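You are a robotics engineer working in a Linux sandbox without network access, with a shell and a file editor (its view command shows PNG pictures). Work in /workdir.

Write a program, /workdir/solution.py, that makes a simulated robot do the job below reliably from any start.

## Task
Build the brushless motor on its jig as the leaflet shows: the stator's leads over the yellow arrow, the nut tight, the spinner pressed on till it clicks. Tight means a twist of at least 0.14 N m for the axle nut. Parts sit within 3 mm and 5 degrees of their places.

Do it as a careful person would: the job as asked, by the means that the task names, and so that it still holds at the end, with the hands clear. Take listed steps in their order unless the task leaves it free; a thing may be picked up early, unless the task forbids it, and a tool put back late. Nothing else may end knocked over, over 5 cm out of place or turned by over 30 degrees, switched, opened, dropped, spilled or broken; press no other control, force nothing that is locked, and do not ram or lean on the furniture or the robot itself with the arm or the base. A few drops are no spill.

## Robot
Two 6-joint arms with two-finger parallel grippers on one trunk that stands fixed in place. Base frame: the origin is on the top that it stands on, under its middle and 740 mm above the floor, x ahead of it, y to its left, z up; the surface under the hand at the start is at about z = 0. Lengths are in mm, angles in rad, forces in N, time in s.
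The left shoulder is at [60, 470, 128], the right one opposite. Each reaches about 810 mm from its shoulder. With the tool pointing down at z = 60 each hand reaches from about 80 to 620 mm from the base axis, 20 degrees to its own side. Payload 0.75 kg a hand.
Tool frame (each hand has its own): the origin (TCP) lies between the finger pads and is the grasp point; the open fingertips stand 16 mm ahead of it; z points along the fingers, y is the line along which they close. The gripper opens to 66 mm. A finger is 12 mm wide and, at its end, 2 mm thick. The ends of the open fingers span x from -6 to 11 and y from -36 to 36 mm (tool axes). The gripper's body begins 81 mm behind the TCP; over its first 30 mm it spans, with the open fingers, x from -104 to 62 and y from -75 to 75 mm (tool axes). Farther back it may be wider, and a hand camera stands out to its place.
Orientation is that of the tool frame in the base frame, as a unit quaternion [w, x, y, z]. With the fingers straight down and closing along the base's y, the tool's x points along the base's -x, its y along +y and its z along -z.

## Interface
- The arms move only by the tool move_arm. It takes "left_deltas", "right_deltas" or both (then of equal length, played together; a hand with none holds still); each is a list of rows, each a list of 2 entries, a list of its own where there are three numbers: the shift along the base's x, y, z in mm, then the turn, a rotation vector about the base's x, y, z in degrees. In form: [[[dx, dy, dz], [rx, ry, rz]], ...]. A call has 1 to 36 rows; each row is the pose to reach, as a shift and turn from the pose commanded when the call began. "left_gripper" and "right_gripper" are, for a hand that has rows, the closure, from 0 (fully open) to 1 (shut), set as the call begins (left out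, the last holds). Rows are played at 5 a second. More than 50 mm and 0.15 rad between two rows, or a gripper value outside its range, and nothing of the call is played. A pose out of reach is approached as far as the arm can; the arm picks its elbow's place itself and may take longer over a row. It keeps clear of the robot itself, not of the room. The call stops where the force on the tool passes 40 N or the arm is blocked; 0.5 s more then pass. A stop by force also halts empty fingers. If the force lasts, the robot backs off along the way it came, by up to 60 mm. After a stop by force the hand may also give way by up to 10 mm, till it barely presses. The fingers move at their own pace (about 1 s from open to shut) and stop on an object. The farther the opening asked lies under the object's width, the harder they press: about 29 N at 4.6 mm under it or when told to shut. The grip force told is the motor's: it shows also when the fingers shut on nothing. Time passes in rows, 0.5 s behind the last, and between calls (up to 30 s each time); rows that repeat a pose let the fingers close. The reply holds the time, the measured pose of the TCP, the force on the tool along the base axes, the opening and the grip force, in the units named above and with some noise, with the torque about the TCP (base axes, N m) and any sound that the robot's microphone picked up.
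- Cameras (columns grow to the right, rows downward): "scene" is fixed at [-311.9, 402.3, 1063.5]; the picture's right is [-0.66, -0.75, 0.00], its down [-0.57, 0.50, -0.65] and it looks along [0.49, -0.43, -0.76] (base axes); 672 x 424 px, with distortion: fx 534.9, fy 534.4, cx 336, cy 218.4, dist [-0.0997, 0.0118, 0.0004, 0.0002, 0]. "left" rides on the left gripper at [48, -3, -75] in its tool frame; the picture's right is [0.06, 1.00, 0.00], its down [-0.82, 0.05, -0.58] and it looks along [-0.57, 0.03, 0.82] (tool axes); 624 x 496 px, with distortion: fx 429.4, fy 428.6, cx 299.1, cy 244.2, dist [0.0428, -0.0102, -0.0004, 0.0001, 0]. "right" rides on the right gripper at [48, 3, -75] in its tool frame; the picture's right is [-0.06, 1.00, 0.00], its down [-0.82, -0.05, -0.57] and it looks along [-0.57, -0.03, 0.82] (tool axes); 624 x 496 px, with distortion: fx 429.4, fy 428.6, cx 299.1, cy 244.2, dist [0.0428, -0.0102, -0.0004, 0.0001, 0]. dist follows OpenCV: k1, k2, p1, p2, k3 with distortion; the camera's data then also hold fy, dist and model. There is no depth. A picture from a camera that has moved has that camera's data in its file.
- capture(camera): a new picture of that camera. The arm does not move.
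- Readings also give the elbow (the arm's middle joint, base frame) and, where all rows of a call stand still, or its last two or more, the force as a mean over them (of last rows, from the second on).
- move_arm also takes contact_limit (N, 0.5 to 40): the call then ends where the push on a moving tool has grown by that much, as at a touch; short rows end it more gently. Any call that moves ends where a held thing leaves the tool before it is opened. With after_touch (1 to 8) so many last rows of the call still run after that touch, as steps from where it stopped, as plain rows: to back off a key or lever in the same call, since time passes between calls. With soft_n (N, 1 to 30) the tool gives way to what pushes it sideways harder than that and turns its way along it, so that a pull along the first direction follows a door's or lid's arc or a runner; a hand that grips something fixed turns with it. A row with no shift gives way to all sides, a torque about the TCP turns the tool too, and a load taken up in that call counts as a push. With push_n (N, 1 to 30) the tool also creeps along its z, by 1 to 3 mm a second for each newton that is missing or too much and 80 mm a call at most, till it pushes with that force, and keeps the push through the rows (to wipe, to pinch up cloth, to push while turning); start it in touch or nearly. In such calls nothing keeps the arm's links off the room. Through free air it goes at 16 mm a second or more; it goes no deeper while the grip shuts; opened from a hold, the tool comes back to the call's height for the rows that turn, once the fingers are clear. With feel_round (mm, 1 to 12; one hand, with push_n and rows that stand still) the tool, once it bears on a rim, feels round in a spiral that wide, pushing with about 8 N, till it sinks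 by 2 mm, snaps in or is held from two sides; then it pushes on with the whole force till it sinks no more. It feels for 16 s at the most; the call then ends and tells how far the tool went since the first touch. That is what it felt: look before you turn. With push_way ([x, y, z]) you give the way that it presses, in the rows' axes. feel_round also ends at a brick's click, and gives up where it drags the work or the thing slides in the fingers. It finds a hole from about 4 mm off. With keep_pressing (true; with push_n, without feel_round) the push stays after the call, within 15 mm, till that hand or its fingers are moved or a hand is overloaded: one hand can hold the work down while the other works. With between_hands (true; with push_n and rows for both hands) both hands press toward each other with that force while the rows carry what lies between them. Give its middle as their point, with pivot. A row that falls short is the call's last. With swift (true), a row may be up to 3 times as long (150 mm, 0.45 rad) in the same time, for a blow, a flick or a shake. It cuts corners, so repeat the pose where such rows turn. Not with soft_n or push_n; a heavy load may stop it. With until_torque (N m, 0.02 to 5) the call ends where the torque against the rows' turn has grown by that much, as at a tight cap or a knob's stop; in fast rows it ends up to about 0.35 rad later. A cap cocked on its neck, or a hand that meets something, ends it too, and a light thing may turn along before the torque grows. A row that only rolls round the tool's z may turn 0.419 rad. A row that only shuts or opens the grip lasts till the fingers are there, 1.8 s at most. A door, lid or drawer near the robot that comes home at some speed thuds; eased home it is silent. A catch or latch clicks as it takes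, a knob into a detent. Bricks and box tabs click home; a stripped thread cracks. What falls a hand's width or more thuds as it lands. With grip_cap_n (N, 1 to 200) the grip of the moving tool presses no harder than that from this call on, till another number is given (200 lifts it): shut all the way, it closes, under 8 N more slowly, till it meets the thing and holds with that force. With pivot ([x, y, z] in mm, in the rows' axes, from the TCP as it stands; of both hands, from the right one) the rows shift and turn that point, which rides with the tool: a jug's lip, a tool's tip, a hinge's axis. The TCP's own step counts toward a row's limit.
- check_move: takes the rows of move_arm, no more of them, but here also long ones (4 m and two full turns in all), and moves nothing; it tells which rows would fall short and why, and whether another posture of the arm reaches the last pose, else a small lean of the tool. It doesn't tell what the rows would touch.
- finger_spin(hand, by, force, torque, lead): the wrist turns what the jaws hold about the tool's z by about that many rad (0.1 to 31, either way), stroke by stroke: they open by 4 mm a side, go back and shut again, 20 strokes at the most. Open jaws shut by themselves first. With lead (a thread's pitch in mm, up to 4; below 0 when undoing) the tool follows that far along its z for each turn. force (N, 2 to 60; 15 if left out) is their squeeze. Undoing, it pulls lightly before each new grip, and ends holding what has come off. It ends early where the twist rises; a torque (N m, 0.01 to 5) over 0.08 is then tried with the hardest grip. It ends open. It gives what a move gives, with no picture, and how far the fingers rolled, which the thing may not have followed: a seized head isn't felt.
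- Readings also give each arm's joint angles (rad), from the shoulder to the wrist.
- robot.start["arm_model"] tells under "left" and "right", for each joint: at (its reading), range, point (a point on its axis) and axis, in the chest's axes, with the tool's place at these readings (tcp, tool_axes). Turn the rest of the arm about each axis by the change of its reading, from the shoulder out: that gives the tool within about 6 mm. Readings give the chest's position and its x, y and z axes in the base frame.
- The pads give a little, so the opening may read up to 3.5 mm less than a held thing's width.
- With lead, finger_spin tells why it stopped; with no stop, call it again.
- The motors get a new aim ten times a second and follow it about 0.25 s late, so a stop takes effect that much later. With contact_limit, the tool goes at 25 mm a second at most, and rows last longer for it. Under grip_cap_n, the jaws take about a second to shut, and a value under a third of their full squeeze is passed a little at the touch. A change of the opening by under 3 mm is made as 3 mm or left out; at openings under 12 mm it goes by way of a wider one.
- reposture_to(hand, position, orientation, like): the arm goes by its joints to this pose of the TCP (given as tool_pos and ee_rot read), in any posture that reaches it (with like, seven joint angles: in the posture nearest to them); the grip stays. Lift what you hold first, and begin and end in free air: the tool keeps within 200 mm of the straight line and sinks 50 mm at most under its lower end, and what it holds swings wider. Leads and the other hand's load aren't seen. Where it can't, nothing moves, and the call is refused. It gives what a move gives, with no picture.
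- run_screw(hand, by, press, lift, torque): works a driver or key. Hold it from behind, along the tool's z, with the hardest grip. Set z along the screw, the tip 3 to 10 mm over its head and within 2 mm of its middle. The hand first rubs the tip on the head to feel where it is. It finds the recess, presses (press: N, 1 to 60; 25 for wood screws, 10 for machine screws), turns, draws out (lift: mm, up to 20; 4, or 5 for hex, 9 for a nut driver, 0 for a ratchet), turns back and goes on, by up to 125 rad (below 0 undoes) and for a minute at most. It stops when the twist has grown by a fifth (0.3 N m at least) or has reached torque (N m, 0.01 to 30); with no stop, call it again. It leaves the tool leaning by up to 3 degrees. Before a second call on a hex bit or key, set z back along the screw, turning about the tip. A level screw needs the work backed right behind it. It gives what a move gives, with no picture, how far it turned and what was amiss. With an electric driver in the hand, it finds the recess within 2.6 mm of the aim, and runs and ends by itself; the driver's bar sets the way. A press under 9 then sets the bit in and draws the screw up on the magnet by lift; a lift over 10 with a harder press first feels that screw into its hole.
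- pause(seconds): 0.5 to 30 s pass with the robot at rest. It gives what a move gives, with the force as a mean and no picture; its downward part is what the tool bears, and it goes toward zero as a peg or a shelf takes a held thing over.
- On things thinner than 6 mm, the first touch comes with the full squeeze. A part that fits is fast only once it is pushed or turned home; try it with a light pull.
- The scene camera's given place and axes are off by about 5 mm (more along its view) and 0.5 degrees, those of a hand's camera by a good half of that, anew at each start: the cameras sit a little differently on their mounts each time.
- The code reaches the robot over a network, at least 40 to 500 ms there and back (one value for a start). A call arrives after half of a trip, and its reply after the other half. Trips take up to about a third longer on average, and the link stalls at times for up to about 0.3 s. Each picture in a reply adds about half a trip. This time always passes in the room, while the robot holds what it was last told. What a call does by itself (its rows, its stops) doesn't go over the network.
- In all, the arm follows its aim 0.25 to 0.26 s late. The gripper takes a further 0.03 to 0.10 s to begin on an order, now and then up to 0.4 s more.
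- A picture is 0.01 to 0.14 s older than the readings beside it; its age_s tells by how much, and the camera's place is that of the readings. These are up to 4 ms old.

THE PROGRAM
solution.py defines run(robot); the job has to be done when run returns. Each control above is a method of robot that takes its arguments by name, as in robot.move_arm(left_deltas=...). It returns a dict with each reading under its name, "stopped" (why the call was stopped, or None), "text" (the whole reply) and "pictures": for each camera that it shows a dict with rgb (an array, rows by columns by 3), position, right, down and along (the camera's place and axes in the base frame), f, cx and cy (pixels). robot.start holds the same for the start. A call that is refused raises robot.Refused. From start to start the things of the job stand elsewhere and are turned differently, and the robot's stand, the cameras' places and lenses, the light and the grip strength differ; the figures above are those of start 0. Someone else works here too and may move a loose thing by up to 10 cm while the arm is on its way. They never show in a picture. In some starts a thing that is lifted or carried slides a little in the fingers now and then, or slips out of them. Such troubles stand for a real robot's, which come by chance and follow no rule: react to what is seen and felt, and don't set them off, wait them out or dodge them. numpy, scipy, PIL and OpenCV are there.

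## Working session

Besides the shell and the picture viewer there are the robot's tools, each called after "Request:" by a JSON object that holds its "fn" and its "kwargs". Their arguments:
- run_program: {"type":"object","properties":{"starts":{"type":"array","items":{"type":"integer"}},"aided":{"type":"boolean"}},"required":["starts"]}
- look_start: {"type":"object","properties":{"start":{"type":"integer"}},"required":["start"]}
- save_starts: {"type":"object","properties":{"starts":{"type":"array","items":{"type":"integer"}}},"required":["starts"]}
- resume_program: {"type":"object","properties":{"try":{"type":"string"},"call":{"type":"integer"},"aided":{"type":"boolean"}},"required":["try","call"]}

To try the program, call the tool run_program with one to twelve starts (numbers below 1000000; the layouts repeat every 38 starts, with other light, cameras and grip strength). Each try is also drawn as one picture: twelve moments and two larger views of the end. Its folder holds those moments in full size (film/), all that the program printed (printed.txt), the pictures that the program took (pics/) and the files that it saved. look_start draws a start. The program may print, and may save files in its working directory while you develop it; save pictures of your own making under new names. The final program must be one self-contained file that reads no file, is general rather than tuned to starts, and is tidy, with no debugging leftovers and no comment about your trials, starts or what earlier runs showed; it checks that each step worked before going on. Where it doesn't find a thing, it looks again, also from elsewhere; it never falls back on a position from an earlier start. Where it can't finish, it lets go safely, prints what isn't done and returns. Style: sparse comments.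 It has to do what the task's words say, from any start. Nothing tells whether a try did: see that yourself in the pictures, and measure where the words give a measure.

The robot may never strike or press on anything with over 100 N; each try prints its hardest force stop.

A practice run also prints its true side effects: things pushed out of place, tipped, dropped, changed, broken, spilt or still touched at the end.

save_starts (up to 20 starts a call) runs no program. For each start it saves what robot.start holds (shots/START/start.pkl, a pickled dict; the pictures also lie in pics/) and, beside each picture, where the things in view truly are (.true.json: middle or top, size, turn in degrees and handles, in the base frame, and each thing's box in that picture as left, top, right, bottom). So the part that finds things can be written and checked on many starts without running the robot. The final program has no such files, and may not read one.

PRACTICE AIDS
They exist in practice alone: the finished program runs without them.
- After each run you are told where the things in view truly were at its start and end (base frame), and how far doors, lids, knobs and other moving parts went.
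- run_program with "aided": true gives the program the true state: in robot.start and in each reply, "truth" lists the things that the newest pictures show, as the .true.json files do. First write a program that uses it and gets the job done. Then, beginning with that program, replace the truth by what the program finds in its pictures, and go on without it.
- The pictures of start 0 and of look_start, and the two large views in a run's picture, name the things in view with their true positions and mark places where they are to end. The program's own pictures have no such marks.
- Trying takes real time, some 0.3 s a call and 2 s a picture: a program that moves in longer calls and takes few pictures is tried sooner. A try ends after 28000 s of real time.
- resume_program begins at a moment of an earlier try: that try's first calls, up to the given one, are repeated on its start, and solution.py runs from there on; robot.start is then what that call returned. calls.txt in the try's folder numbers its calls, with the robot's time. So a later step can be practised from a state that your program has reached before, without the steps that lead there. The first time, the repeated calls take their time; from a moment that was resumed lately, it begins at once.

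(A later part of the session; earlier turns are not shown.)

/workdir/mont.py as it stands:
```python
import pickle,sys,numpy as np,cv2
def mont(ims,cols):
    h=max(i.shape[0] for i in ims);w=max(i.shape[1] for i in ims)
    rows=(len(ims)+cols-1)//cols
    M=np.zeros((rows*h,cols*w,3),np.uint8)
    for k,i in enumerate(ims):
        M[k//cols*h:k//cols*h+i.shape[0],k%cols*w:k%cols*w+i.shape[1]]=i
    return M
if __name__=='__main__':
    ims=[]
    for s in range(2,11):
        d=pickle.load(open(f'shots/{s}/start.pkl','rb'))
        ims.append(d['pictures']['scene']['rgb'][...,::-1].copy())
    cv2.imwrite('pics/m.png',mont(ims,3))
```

Request:
{"fn": "run_program", "kwargs": {"starts": [158,159,160,161,162,163,164,165], "aided": false}}

```text
start 158: the program ran to its end; ended at 711 s after 528 calls; force stops 0; side effects: none; picture: runs/039_start158/film.png
truly, at the start (base frame, mm): wound stator middle [319.0, 120.0, 17.0], turned -51.0 degrees; ball bearing middle [195.0, 143.0, 23.0], turned -124.0 degrees; ball bearing middle [136.0, 56.0, 23.0], turned -124.0 degrees; brass spacer middle [215.0, 3.0, 24.0], turned -124.0 degrees; rotor bell middle [383.0, -384.0, 33.0], turned -100.0 degrees; axle collar middle [330.0, -281.0, 22.0], turned -93.0 degrees; axle nut middle [245.0, -272.0, 7.0], turned -5.0 degrees; spinner cap middle [264.0, -472.0, 19.0], turned 24.0 degrees; rotor parts board middle [383.0, -329.0, 17.0], turned -93.0 degrees; motor jig middle [330.0, -150.0, 43.0], turned -90.0 degrees; motor leaflet middle [605.0, -137.0, 133.0], turned -91.0 degrees
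truly, at the end (base frame, mm): wound stator middle [319.0, -150.0, 34.0], turned -92.0 degrees; rotor bell middle [330.0, -150.0, 50.0], turned -73.0 degrees; spinner cap middle [330.0, -150.0, 89.0], turned -164.0 degrees; rotor parts board middle [383.0, -329.0, 17.0], turned -93.0 degrees; motor jig middle [330.0, -150.0, 43.0], turned -90.0 degrees; motor leaflet middle [605.0, -137.0, 133.0], turned -91.0 degrees

start 159: the program ran to its end; ended at 676 s after 524 calls; force stops 0; side effects: none; picture: runs/039_start159/film.png
truly, at the start (base frame, mm): wound stator middle [176.0, 51.0, 14.0], turned -154.0 degrees; ball bearing middle [259.0, 134.0, 23.0], turned -99.0 degrees; ball bearing middle [243.0, 31.0, 23.0], turned -99.0 degrees; brass spacer middle [337.0, 17.0, 24.0], turned -99.0 degrees; rotor bell middle [205.0, -90.0, 21.0], turned -9.0 degrees; axle collar middle [317.0, -286.0, 22.0], turned -84.0 degrees; axle nut middle [421.0, -276.0, 19.0], turned 20.0 degrees; spinner cap middle [221.0, -214.0, 19.0], turned -146.0 degrees; stator parts board middle [305.0, 72.0, 17.0], turned -99.0 degrees; motor jig middle [330.0, -150.0, 43.0], turned -90.0 degrees; rotor parts board middle [376.0, -325.0, 17.0], turned -84.0 degrees; motor leaflet middle [600.0, -150.0, 133.0], turned -91.0 degrees
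truly, at the end (base frame, mm): wound stator middle [319.0, -150.0, 34.0], turned -90.0 degrees; ball bearing middle [330.0, -150.0, 47.0], turned -161.0 degrees; brass spacer middle [330.0, -150.0, 56.0], turned -115.0 degrees; rotor bell middle [330.0, -150.0, 50.0], turned -24.0 degrees; spinner cap middle [330.0, -150.0, 90.0], turned 104.0 degrees; rotor parts board middle [376.0, -325.0, 17.0], turned -84.0 degrees; motor jig middle [330.0, -150.0, 43.0], turned -90.0 degrees; motor leaflet middle [600.0, -150.0, 133.0], turned -91.0 degrees

start 160: the program ran to its end; ended at 809 s after 601 calls; force stops 0; side effects: none; picture: runs/039_start160/film.png
truly, at the start (base frame, mm): wound stator middle [374.0, 175.0, 9.0], turned 67.0 degrees; ball bearing middle [279.0, 88.0, 23.0], turned -91.0 degrees; ball bearing middle [278.0, -17.0, 23.0], turned -91.0 degrees; brass spacer middle [373.0, -18.0, 24.0], turned -91.0 degrees; rotor bell middle [433.0, -474.0, 21.0], turned -85.0 degrees; axle collar middle [323.0, -278.0, 22.0], turned -95.0 degrees; axle nut middle [158.0, -179.0, 7.0], turned -154.0 degrees; spinner cap middle [435.0, -367.0, 31.0], turned -48.0 degrees; stator parts board middle [333.0, 33.0, 17.0], turned -91.0 degrees; motor jig middle [330.0, -150.0, 43.0], turned -90.0 degrees; motor leaflet middle [595.0, -49.0, 133.0], turned -90.0 degrees; rotor parts board middle [374.0, -327.0, 17.0], turned -95.0 degrees
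truly, at the end (base frame, mm): wound stator middle [319.0, -150.0, 34.0], turned -91.0 degrees; rotor bell middle [330.0, -149.0, 50.0], turned -40.0 degrees; spinner cap middle [330.0, -149.0, 89.0], turned -178.0 degrees; rotor parts board middle [374.0, -327.0, 17.0], turned -95.0 degrees; motor jig middle [330.0, -150.0, 43.0], turned -90.0 degrees

start 161: the program ran to its end; ended at 840 s after 632 calls; force stops 0; side effects: none; picture: runs/039_start161/film.png
truly, at the start (base frame, mm): wound stator middle [305.0, 150.0, 18.0], turned -77.0 degrees; ball bearing middle [251.0, 91.0, 23.0], turned -75.0 degrees; ball bearing middle [278.0, -10.0, 23.0], turned -75.0 degrees; brass spacer middle [370.0, 14.0, 24.0], turned -75.0 degrees; rotor bell middle [267.0, -388.0, 27.0], turned -77.0 degrees; axle collar middle [333.0, -338.0, 22.0], turned -93.0 degrees; axle nut middle [185.0, -106.0, 7.0], turned 37.0 degrees; spinner cap middle [460.0, -159.0, 19.0], turned 95.0 degrees; stator parts board middle [319.0, 52.0, 17.0], turned -75.0 degrees; motor jig middle [330.0, -150.0, 43.0], turned -90.0 degrees; rotor parts board middle [386.0, -385.0, 17.0], turned -93.0 degrees; motor leaflet middle [612.0, -136.0, 133.0], turned -92.0 degrees
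truly, at the end (base frame, mm): wound stator middle [320.0, -150.0, 34.0], turned -90.0 degrees; ball bearing middle [330.0, -150.0, 64.0], turned -91.0 degrees; brass spacer middle [330.0, -150.0, 56.0], turned -85.0 degrees; rotor bell middle [331.0, -150.0, 50.0], turned -32.0 degrees; spinner cap middle [331.0, -149.0, 90.0], turned -106.0 degrees; rotor parts board middle [386.0, -385.0, 17.0], turned -93.0 degrees; motor jig middle [330.0, -150.0, 43.0], turned -90.0 degrees

start 162: the program ran to its end; ended at 900 s after 553 calls; force stops 0; side effects: none; picture: runs/039_start162/film.png
truly, at the start (base frame, mm): wound stator middle [305.0, 163.0, 9.0], turned -76.0 degrees; ball bearing middle [268.0, 99.0, 23.0], turned -97.0 degrees; ball bearing middle [256.0, -6.0, 23.0], turned -97.0 degrees; brass spacer middle [350.0, -17.0, 24.0], turned -97.0 degrees; rotor bell middle [465.0, -337.0, 21.0], turned 93.0 degrees; axle collar middle [284.0, -283.0, 22.0], turned -89.0 degrees; axle nut middle [340.0, -481.0, 7.0], turned 173.0 degrees; spinner cap middle [447.0, -152.0, 19.0], turned -172.0 degrees; rotor parts board middle [340.0, -327.0, 17.0], turned -89.0 degrees; motor jig middle [330.0, -150.0, 43.0], turned -90.0 degrees; motor leaflet middle [619.0, -150.0, 133.0], turned -90.0 degrees
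truly, at the end (base frame, mm): wound stator middle [320.0, -151.0, 34.0], turned -91.0 degrees; rotor bell middle [332.0, -151.0, 50.0], turned 123.0 degrees; spinner cap middle [331.0, -151.0, 90.0], turned -9.0 degrees; rotor parts board middle [339.0, -327.0, 17.0], turned -89.0 degrees; motor jig middle [331.0, -151.0, 43.0], turned -91.0 degrees; motor leaflet middle [619.0, -150.0, 133.0], turned -90.0 degrees

start 163: the program ran to its end; ended at 828 s after 543 calls; force stops 0; side effects: none; picture: runs/039_start163/film.png
truly, at the start (base frame, mm): wound stator middle [216.0, -142.0, 9.0], turned -73.0 degrees; ball bearing middle [261.0, 91.0, 23.0], turned -72.0 degrees; ball bearing middle [293.0, -9.0, 23.0], turned -72.0 degrees; brass spacer middle [383.0, 19.0, 24.0], turned -72.0 degrees; rotor bell middle [200.0, -379.0, 21.0], turned 63.0 degrees; axle collar middle [322.0, -337.0, 22.0], turned -95.0 degrees; axle nut middle [400.0, -254.0, 7.0], turned -173.0 degrees; spinner cap middle [294.0, -505.0, 19.0], turned 61.0 degrees; rotor parts board middle [373.0, -386.0, 17.0], turned -95.0 degrees; motor jig middle [330.0, -150.0, 43.0], turned -90.0 degrees; motor leaflet middle [610.0, -203.0, 133.0], turned -91.0 degrees
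truly, at the end (base frame, mm): wound stator middle [320.0, -150.0, 34.0], turned -89.0 degrees; rotor bell middle [331.0, -150.0, 50.0], turned 78.0 degrees; spinner cap middle [331.0, -150.0, 89.0], turned -97.0 degrees; rotor parts board middle [373.0, -386.0, 17.0], turned -94.0 degrees; motor jig middle [330.0, -150.0, 43.0], turned -91.0 degrees; motor leaflet middle [610.0, -203.0, 133.0], turned -91.0 degrees

start 164: the program ran to its end; ended at 1005 s after 580 calls; force stops 0; side effects: none; picture: runs/039_start164/film.png
truly, at the start (base frame, mm): wound stator middle [180.0, -50.0, 9.0], turned 126.0 degrees; ball bearing middle [292.0, 117.0, 23.0], turned -102.0 degrees; ball bearing middle [271.0, 14.0, 23.0], turned -102.0 degrees; brass spacer middle [363.0, -6.0, 24.0], turned -102.0 degrees; rotor bell middle [377.0, -482.0, 21.0], turned -117.0 degrees; axle collar middle [318.0, -320.0, 22.0], turned -85.0 degrees; axle nut middle [59.0, -256.0, 7.0], turned 119.0 degrees; spinner cap middle [424.0, -115.0, 19.0], turned 32.0 degrees; rotor parts board middle [376.0, -360.0, 17.0], turned -85.0 degrees; motor jig middle [330.0, -150.0, 43.0], turned -90.0 degrees
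truly, at the end (base frame, mm): wound stator middle [319.0, -151.0, 34.0], turned -89.0 degrees; rotor bell middle [331.0, -150.0, 50.0], turned -72.0 degrees; spinner cap middle [331.0, -150.0, 89.0], turned -169.0 degrees; rotor parts board middle [376.0, -360.0, 17.0], turned -85.0 degrees; motor jig middle [330.0, -150.0, 43.0], turned -90.0 degrees; motor leaflet middle [599.0, -194.0, 133.0], turned -88.0 degrees

start 165: the program ran to its end; ended at 826 s after 512 calls; force stops 0; side effects: none; picture: runs/039_start165/film.png
truly, at the start (base frame, mm): wound stator middle [146.0, 32.0, 9.0], turned 46.0 degrees; ball bearing middle [222.0, 93.0, 23.0], turned -95.0 degrees; ball bearing middle [214.0, -12.0, 23.0], turned -95.0 degrees; brass spacer middle [308.0, -20.0, 24.0], turned -95.0 degrees; rotor bell middle [198.0, -250.0, 21.0], turned -166.0 degrees; axle collar middle [290.0, -280.0, 22.0], turned -91.0 degrees; axle nut middle [467.0, -89.0, 7.0], turned -27.0 degrees; spinner cap middle [417.0, -481.0, 19.0], turned 127.0 degrees; stator parts board middle [273.0, 33.0, 17.0], turned -95.0 degrees; motor jig middle [330.0, -150.0, 43.0], turned -90.0 degrees; rotor parts board middle [345.0, -326.0, 17.0], turned -91.0 degrees; motor leaflet middle [617.0, -237.0, 133.0], turned -90.0 degrees
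truly, at the end (base frame, mm): wound stator middle [319.0, -149.0, 34.0], turned -91.0 degrees; brass spacer middle [330.0, -150.0, 56.0], turned -137.0 degrees; rotor bell middle [331.0, -150.0, 50.0], turned 179.0 degrees; axle nut middle [330.0, -150.0, 86.0], turned 144.0 degrees; spinner cap middle [331.0, -150.0, 89.0], turned -9.0 degrees; rotor parts board middle [344.0, -326.0, 17.0], turned -91.0 degrees; motor jig middle [330.0, -150.0, 43.0], turned -90.0 degrees; motor leaflet middle [617.0, -237.0, 133.0], turned -90.0 degrees
```

```bash
cd /workdir; ls runs | tail -20; for d in runs/038_* runs/039_*; do echo "$d printed=$(wc -c < $d/printed.txt) calls=$(wc -l < $d/calls.txt) pics=$(ls $d/pics/*.png | wc -l)"; done; cmp solution.py final_1405.py && echo same; wc solution.py; cat v.py
```

```text
037_start146
037_start147
037_start148
037_start149
038_start150
038_start151
038_start152
038_start153
038_start154
038_start155
038_start156
038_start157
039_start158
039_start159
039_start160
039_start161
039_start162
039_start163
039_start164
039_start165
runs/038_start150 printed=0 calls=512 pics=108
runs/038_start151 printed=0 calls=544 pics=112
runs/038_start152 printed=0 calls=525 pics=109
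runs/038_start153 printed=0 calls=522 pics=107
runs/038_start154 printed=0 calls=619 pics=125
runs/038_start155 printed=0 calls=536 pics=111
runs/038_start156 printed=0 calls=673 pics=139
runs/038_start157 printed=0 calls=535 pics=107
runs/039_start158 printed=0 calls=528 pics=111
runs/039_start159 printed=0 calls=524 pics=108
runs/039_start160 printed=0 calls=601 pics=119
runs/039_start161 printed=0 calls=632 pics=119
runs/039_start162 printed=0 calls=553 pics=108
runs/039_start163 printed=0 calls=543 pics=108
runs/039_start164 printed=0 calls=580 pics=117
runs/039_start165 printed=0 calls=512 pics=112
same
  2126  13134 100604 solution.py
import sys,cv2,numpy as np
from mont import mont
# usage: v.py out cols scale rot180 files...
out,cols,sc,rot=sys.argv[1],int(sys.argv[2]),float(sys.argv[3]),int(sys.argv[4])
ims=[]
for f in sys.argv[5:]:
    crop=None
    if ':' in f:
        f,c=f.split(':');crop=[int(x) for x in c.split(',')]
    i=cv2.imread(f)
    if crop: i=i[crop[1]:crop[3],crop[0]:crop[2]]
    if rot: i=i[::-1,::-1]
    i=cv2.resize(i,None,fx=sc,fy=sc,interpolation=cv2.INTER_CUBIC if sc>1 else cv2.INTER_AREA)
    cv2.putText(i,f.split('/')[-1][:-4],(3,14),0,.5,(0,255,255),1)
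    ims.append(i)
cv2.imwrite(out,mont(ims,cols))
```

```bash
cd /workdir; ls runs/039_start160; ls runs/039_start160/film; ls runs/039_start160/pics | grep png | tail -8; head -5 runs/039_start160/calls.txt; fs=""; for d in runs/038_* runs/039_*; do fs="$fs $(ls $d/pics/*_right.png | tail -1)"; done; python3 v.py /tmp/end16.png 4 0.6 1 $fs
```

```text
calls.txt
film
film.png
pics
printed.txt
solution.py
00_0s.png
01_22s.png
02_49s.png
03_85s.png
04_136s.png
05_200s.png
06_253s.png
07_317s.png
08_405s.png
09_528s.png
10_658s.png
11_809s.png
578_right.png
592_right.png
596_right.png
598_right.png
614_right.png
617_right.png
634_right.png
637_right.png
1 1.0 s move_arm
2 1.1 s check_move
3 5.8 s move_arm
4 6.8 s move_arm
5 6.8 s check_move
```

View /tmp/end16.png

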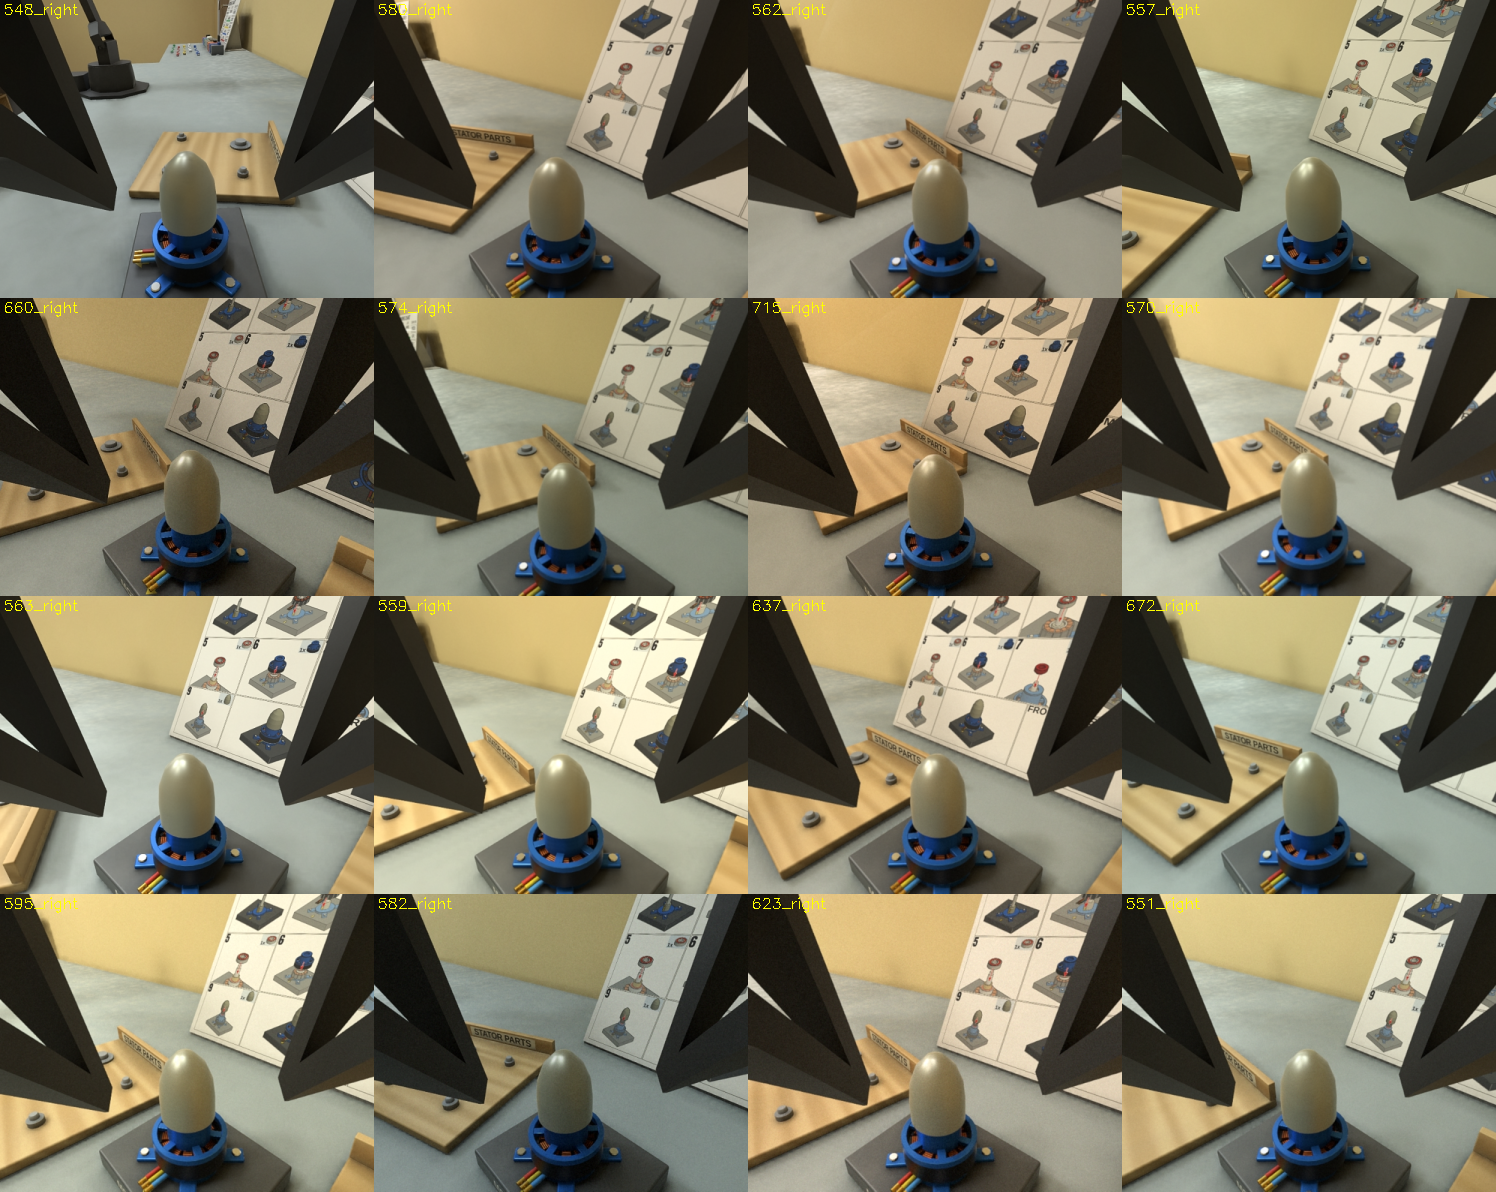

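```bash
cd /workdir; cat > /tmp/allp.py <<'E'
import sys,glob,cv2,numpy as np,os
sys.path.insert(0,'/workdir')
from mont import mont
d=sys.argv[1]; a=int(sys.argv[3]); b=int(sys.argv[4])
fs=sorted(glob.glob(d+'/pics/*.png'))
fs=[f for f in fs if 'scene' not in f][a:b]
ims=[]
for f in fs:
    i=cv2.imread(f)[::-1,::-1]
    i=cv2.resize(i,(187,149),interpolation=cv2.INTER_AREA)
    cv2.putText(i,os.path.basename(f)[:5],(3,14),0,.5,(0,255,255),1)
    ims.append(i)
cv2.imwrite(sys.argv[2],mont(ims,10))
E
for d in runs/038_* runs/039_*; do echo "$d $(tail -1 $d/calls.txt) | $(awk '{print $4}' $d/calls.txt | sort | uniq -c | tr '\n' ' ' | tr -s ' ')"; done; python3 /tmp/allp.py runs/038_start156 /tmp/a156.png 20 140
```

```text
runs/038_start150 512 694.8 s move_arm |  105 capture 76 check_move 331 move_arm 
runs/038_start151 544 763.9 s move_arm |  109 capture 79 check_move 356 move_arm 
runs/038_start152 525 727.8 s move_arm |  106 capture 76 check_move 343 move_arm 
runs/038_start153 522 686.0 s move_arm |  104 capture 76 check_move 342 move_arm 
runs/038_start154 619 1049.0 s move_arm |  122 capture 94 check_move 403 move_arm 
runs/038_start155 536 736.2 s move_arm |  108 capture 76 check_move 352 move_arm 
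runs/038_start156 673 1009.8 s move_arm |  136 capture 103 check_move 434 move_arm 
runs/038_start157 535 716.4 s move_arm |  104 capture 76 check_move 355 move_arm 
runs/039_start158 528 710.9 s move_arm |  108 capture 76 check_move 344 move_arm 
runs/039_start159 524 675.6 s move_arm |  105 capture 76 check_move 343 move_arm 
runs/039_start160 601 809.4 s move_arm |  116 capture 86 check_move 399 move_arm 
runs/039_start161 632 839.8 s move_arm |  116 capture 86 check_move 430 move_arm 
runs/039_start162 553 899.4 s move_arm |  105 capture 76 check_move 372 move_arm 
runs/039_start163 543 827.6 s move_arm |  105 capture 76 check_move 362 move_arm 
runs/039_start164 580 1004.8 s move_arm |  114 capture 82 check_move 384 move_arm 
runs/039_start165 512 825.9 s move_arm |  109 capture 76 check_move 327 move_arm 
```

View /tmp/a156.png

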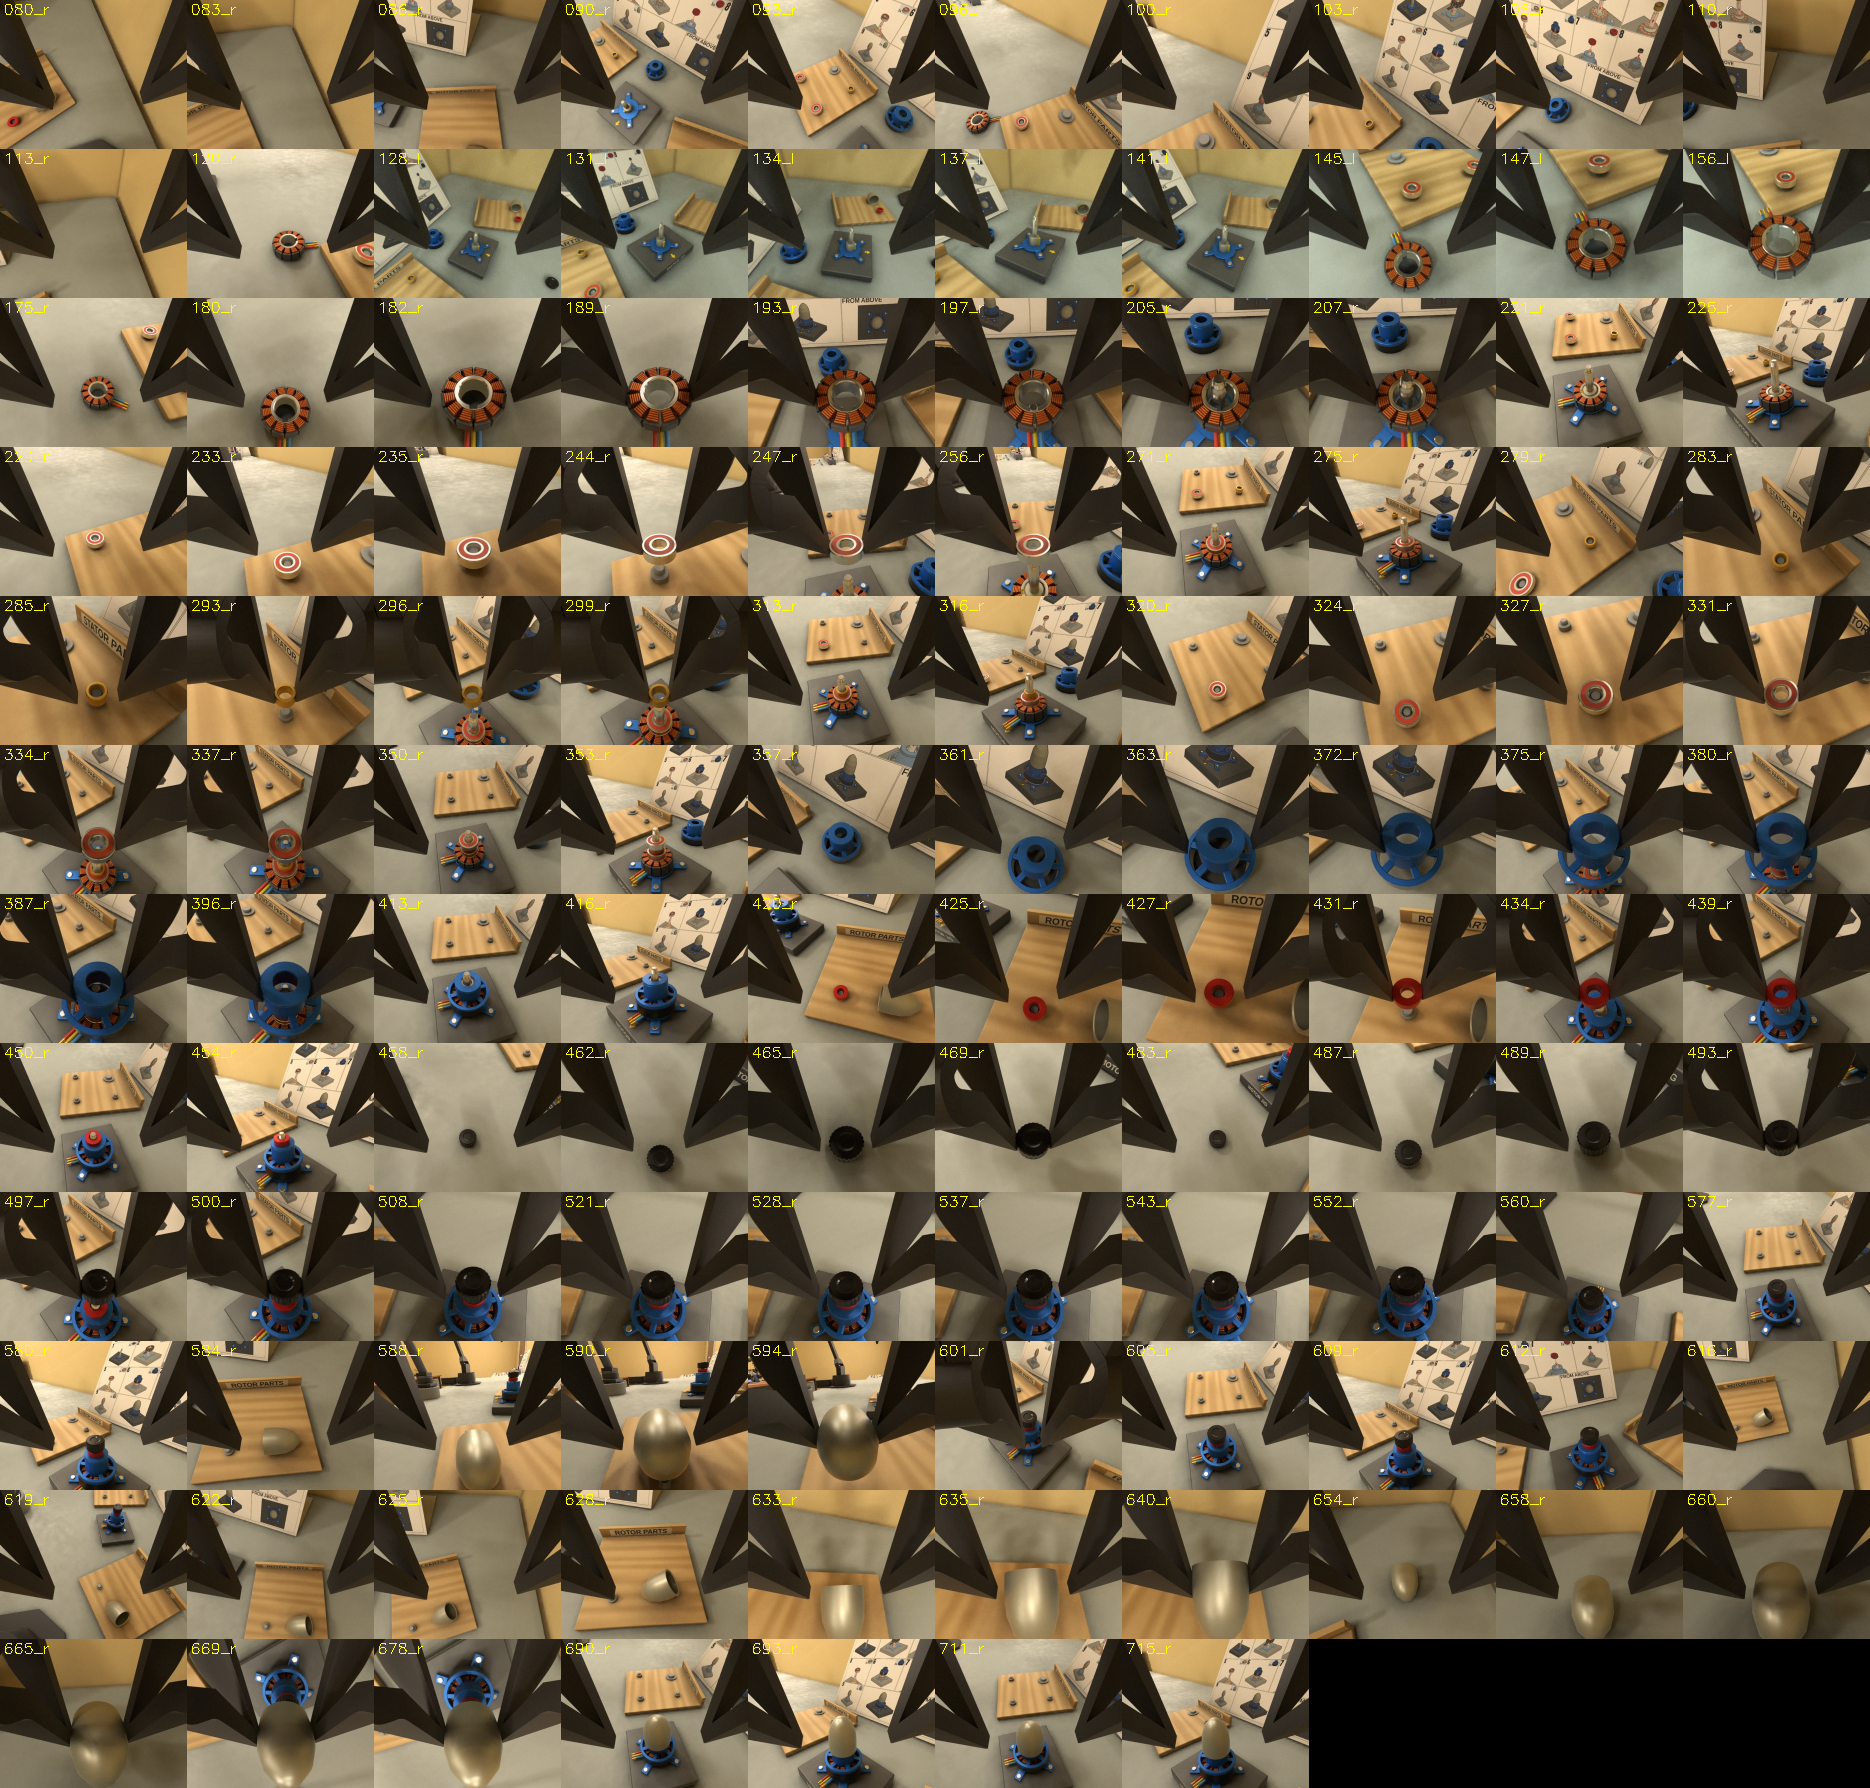

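```bash
cd /workdir; python3 /tmp/allp.py runs/038_start154 /tmp/a154.png 5 140; python3 /tmp/allp.py runs/039_start160 /tmp/a160.png 5 140; python3 /tmp/allp.py runs/039_start161 /tmp/a161.png 5 140; python3 /tmp/allp.py runs/039_start164 /tmp/a164.png 5 140; python3 /tmp/allp.py runs/038_start151 /tmp/a151.png 5 140
```

```text
(no output)
```

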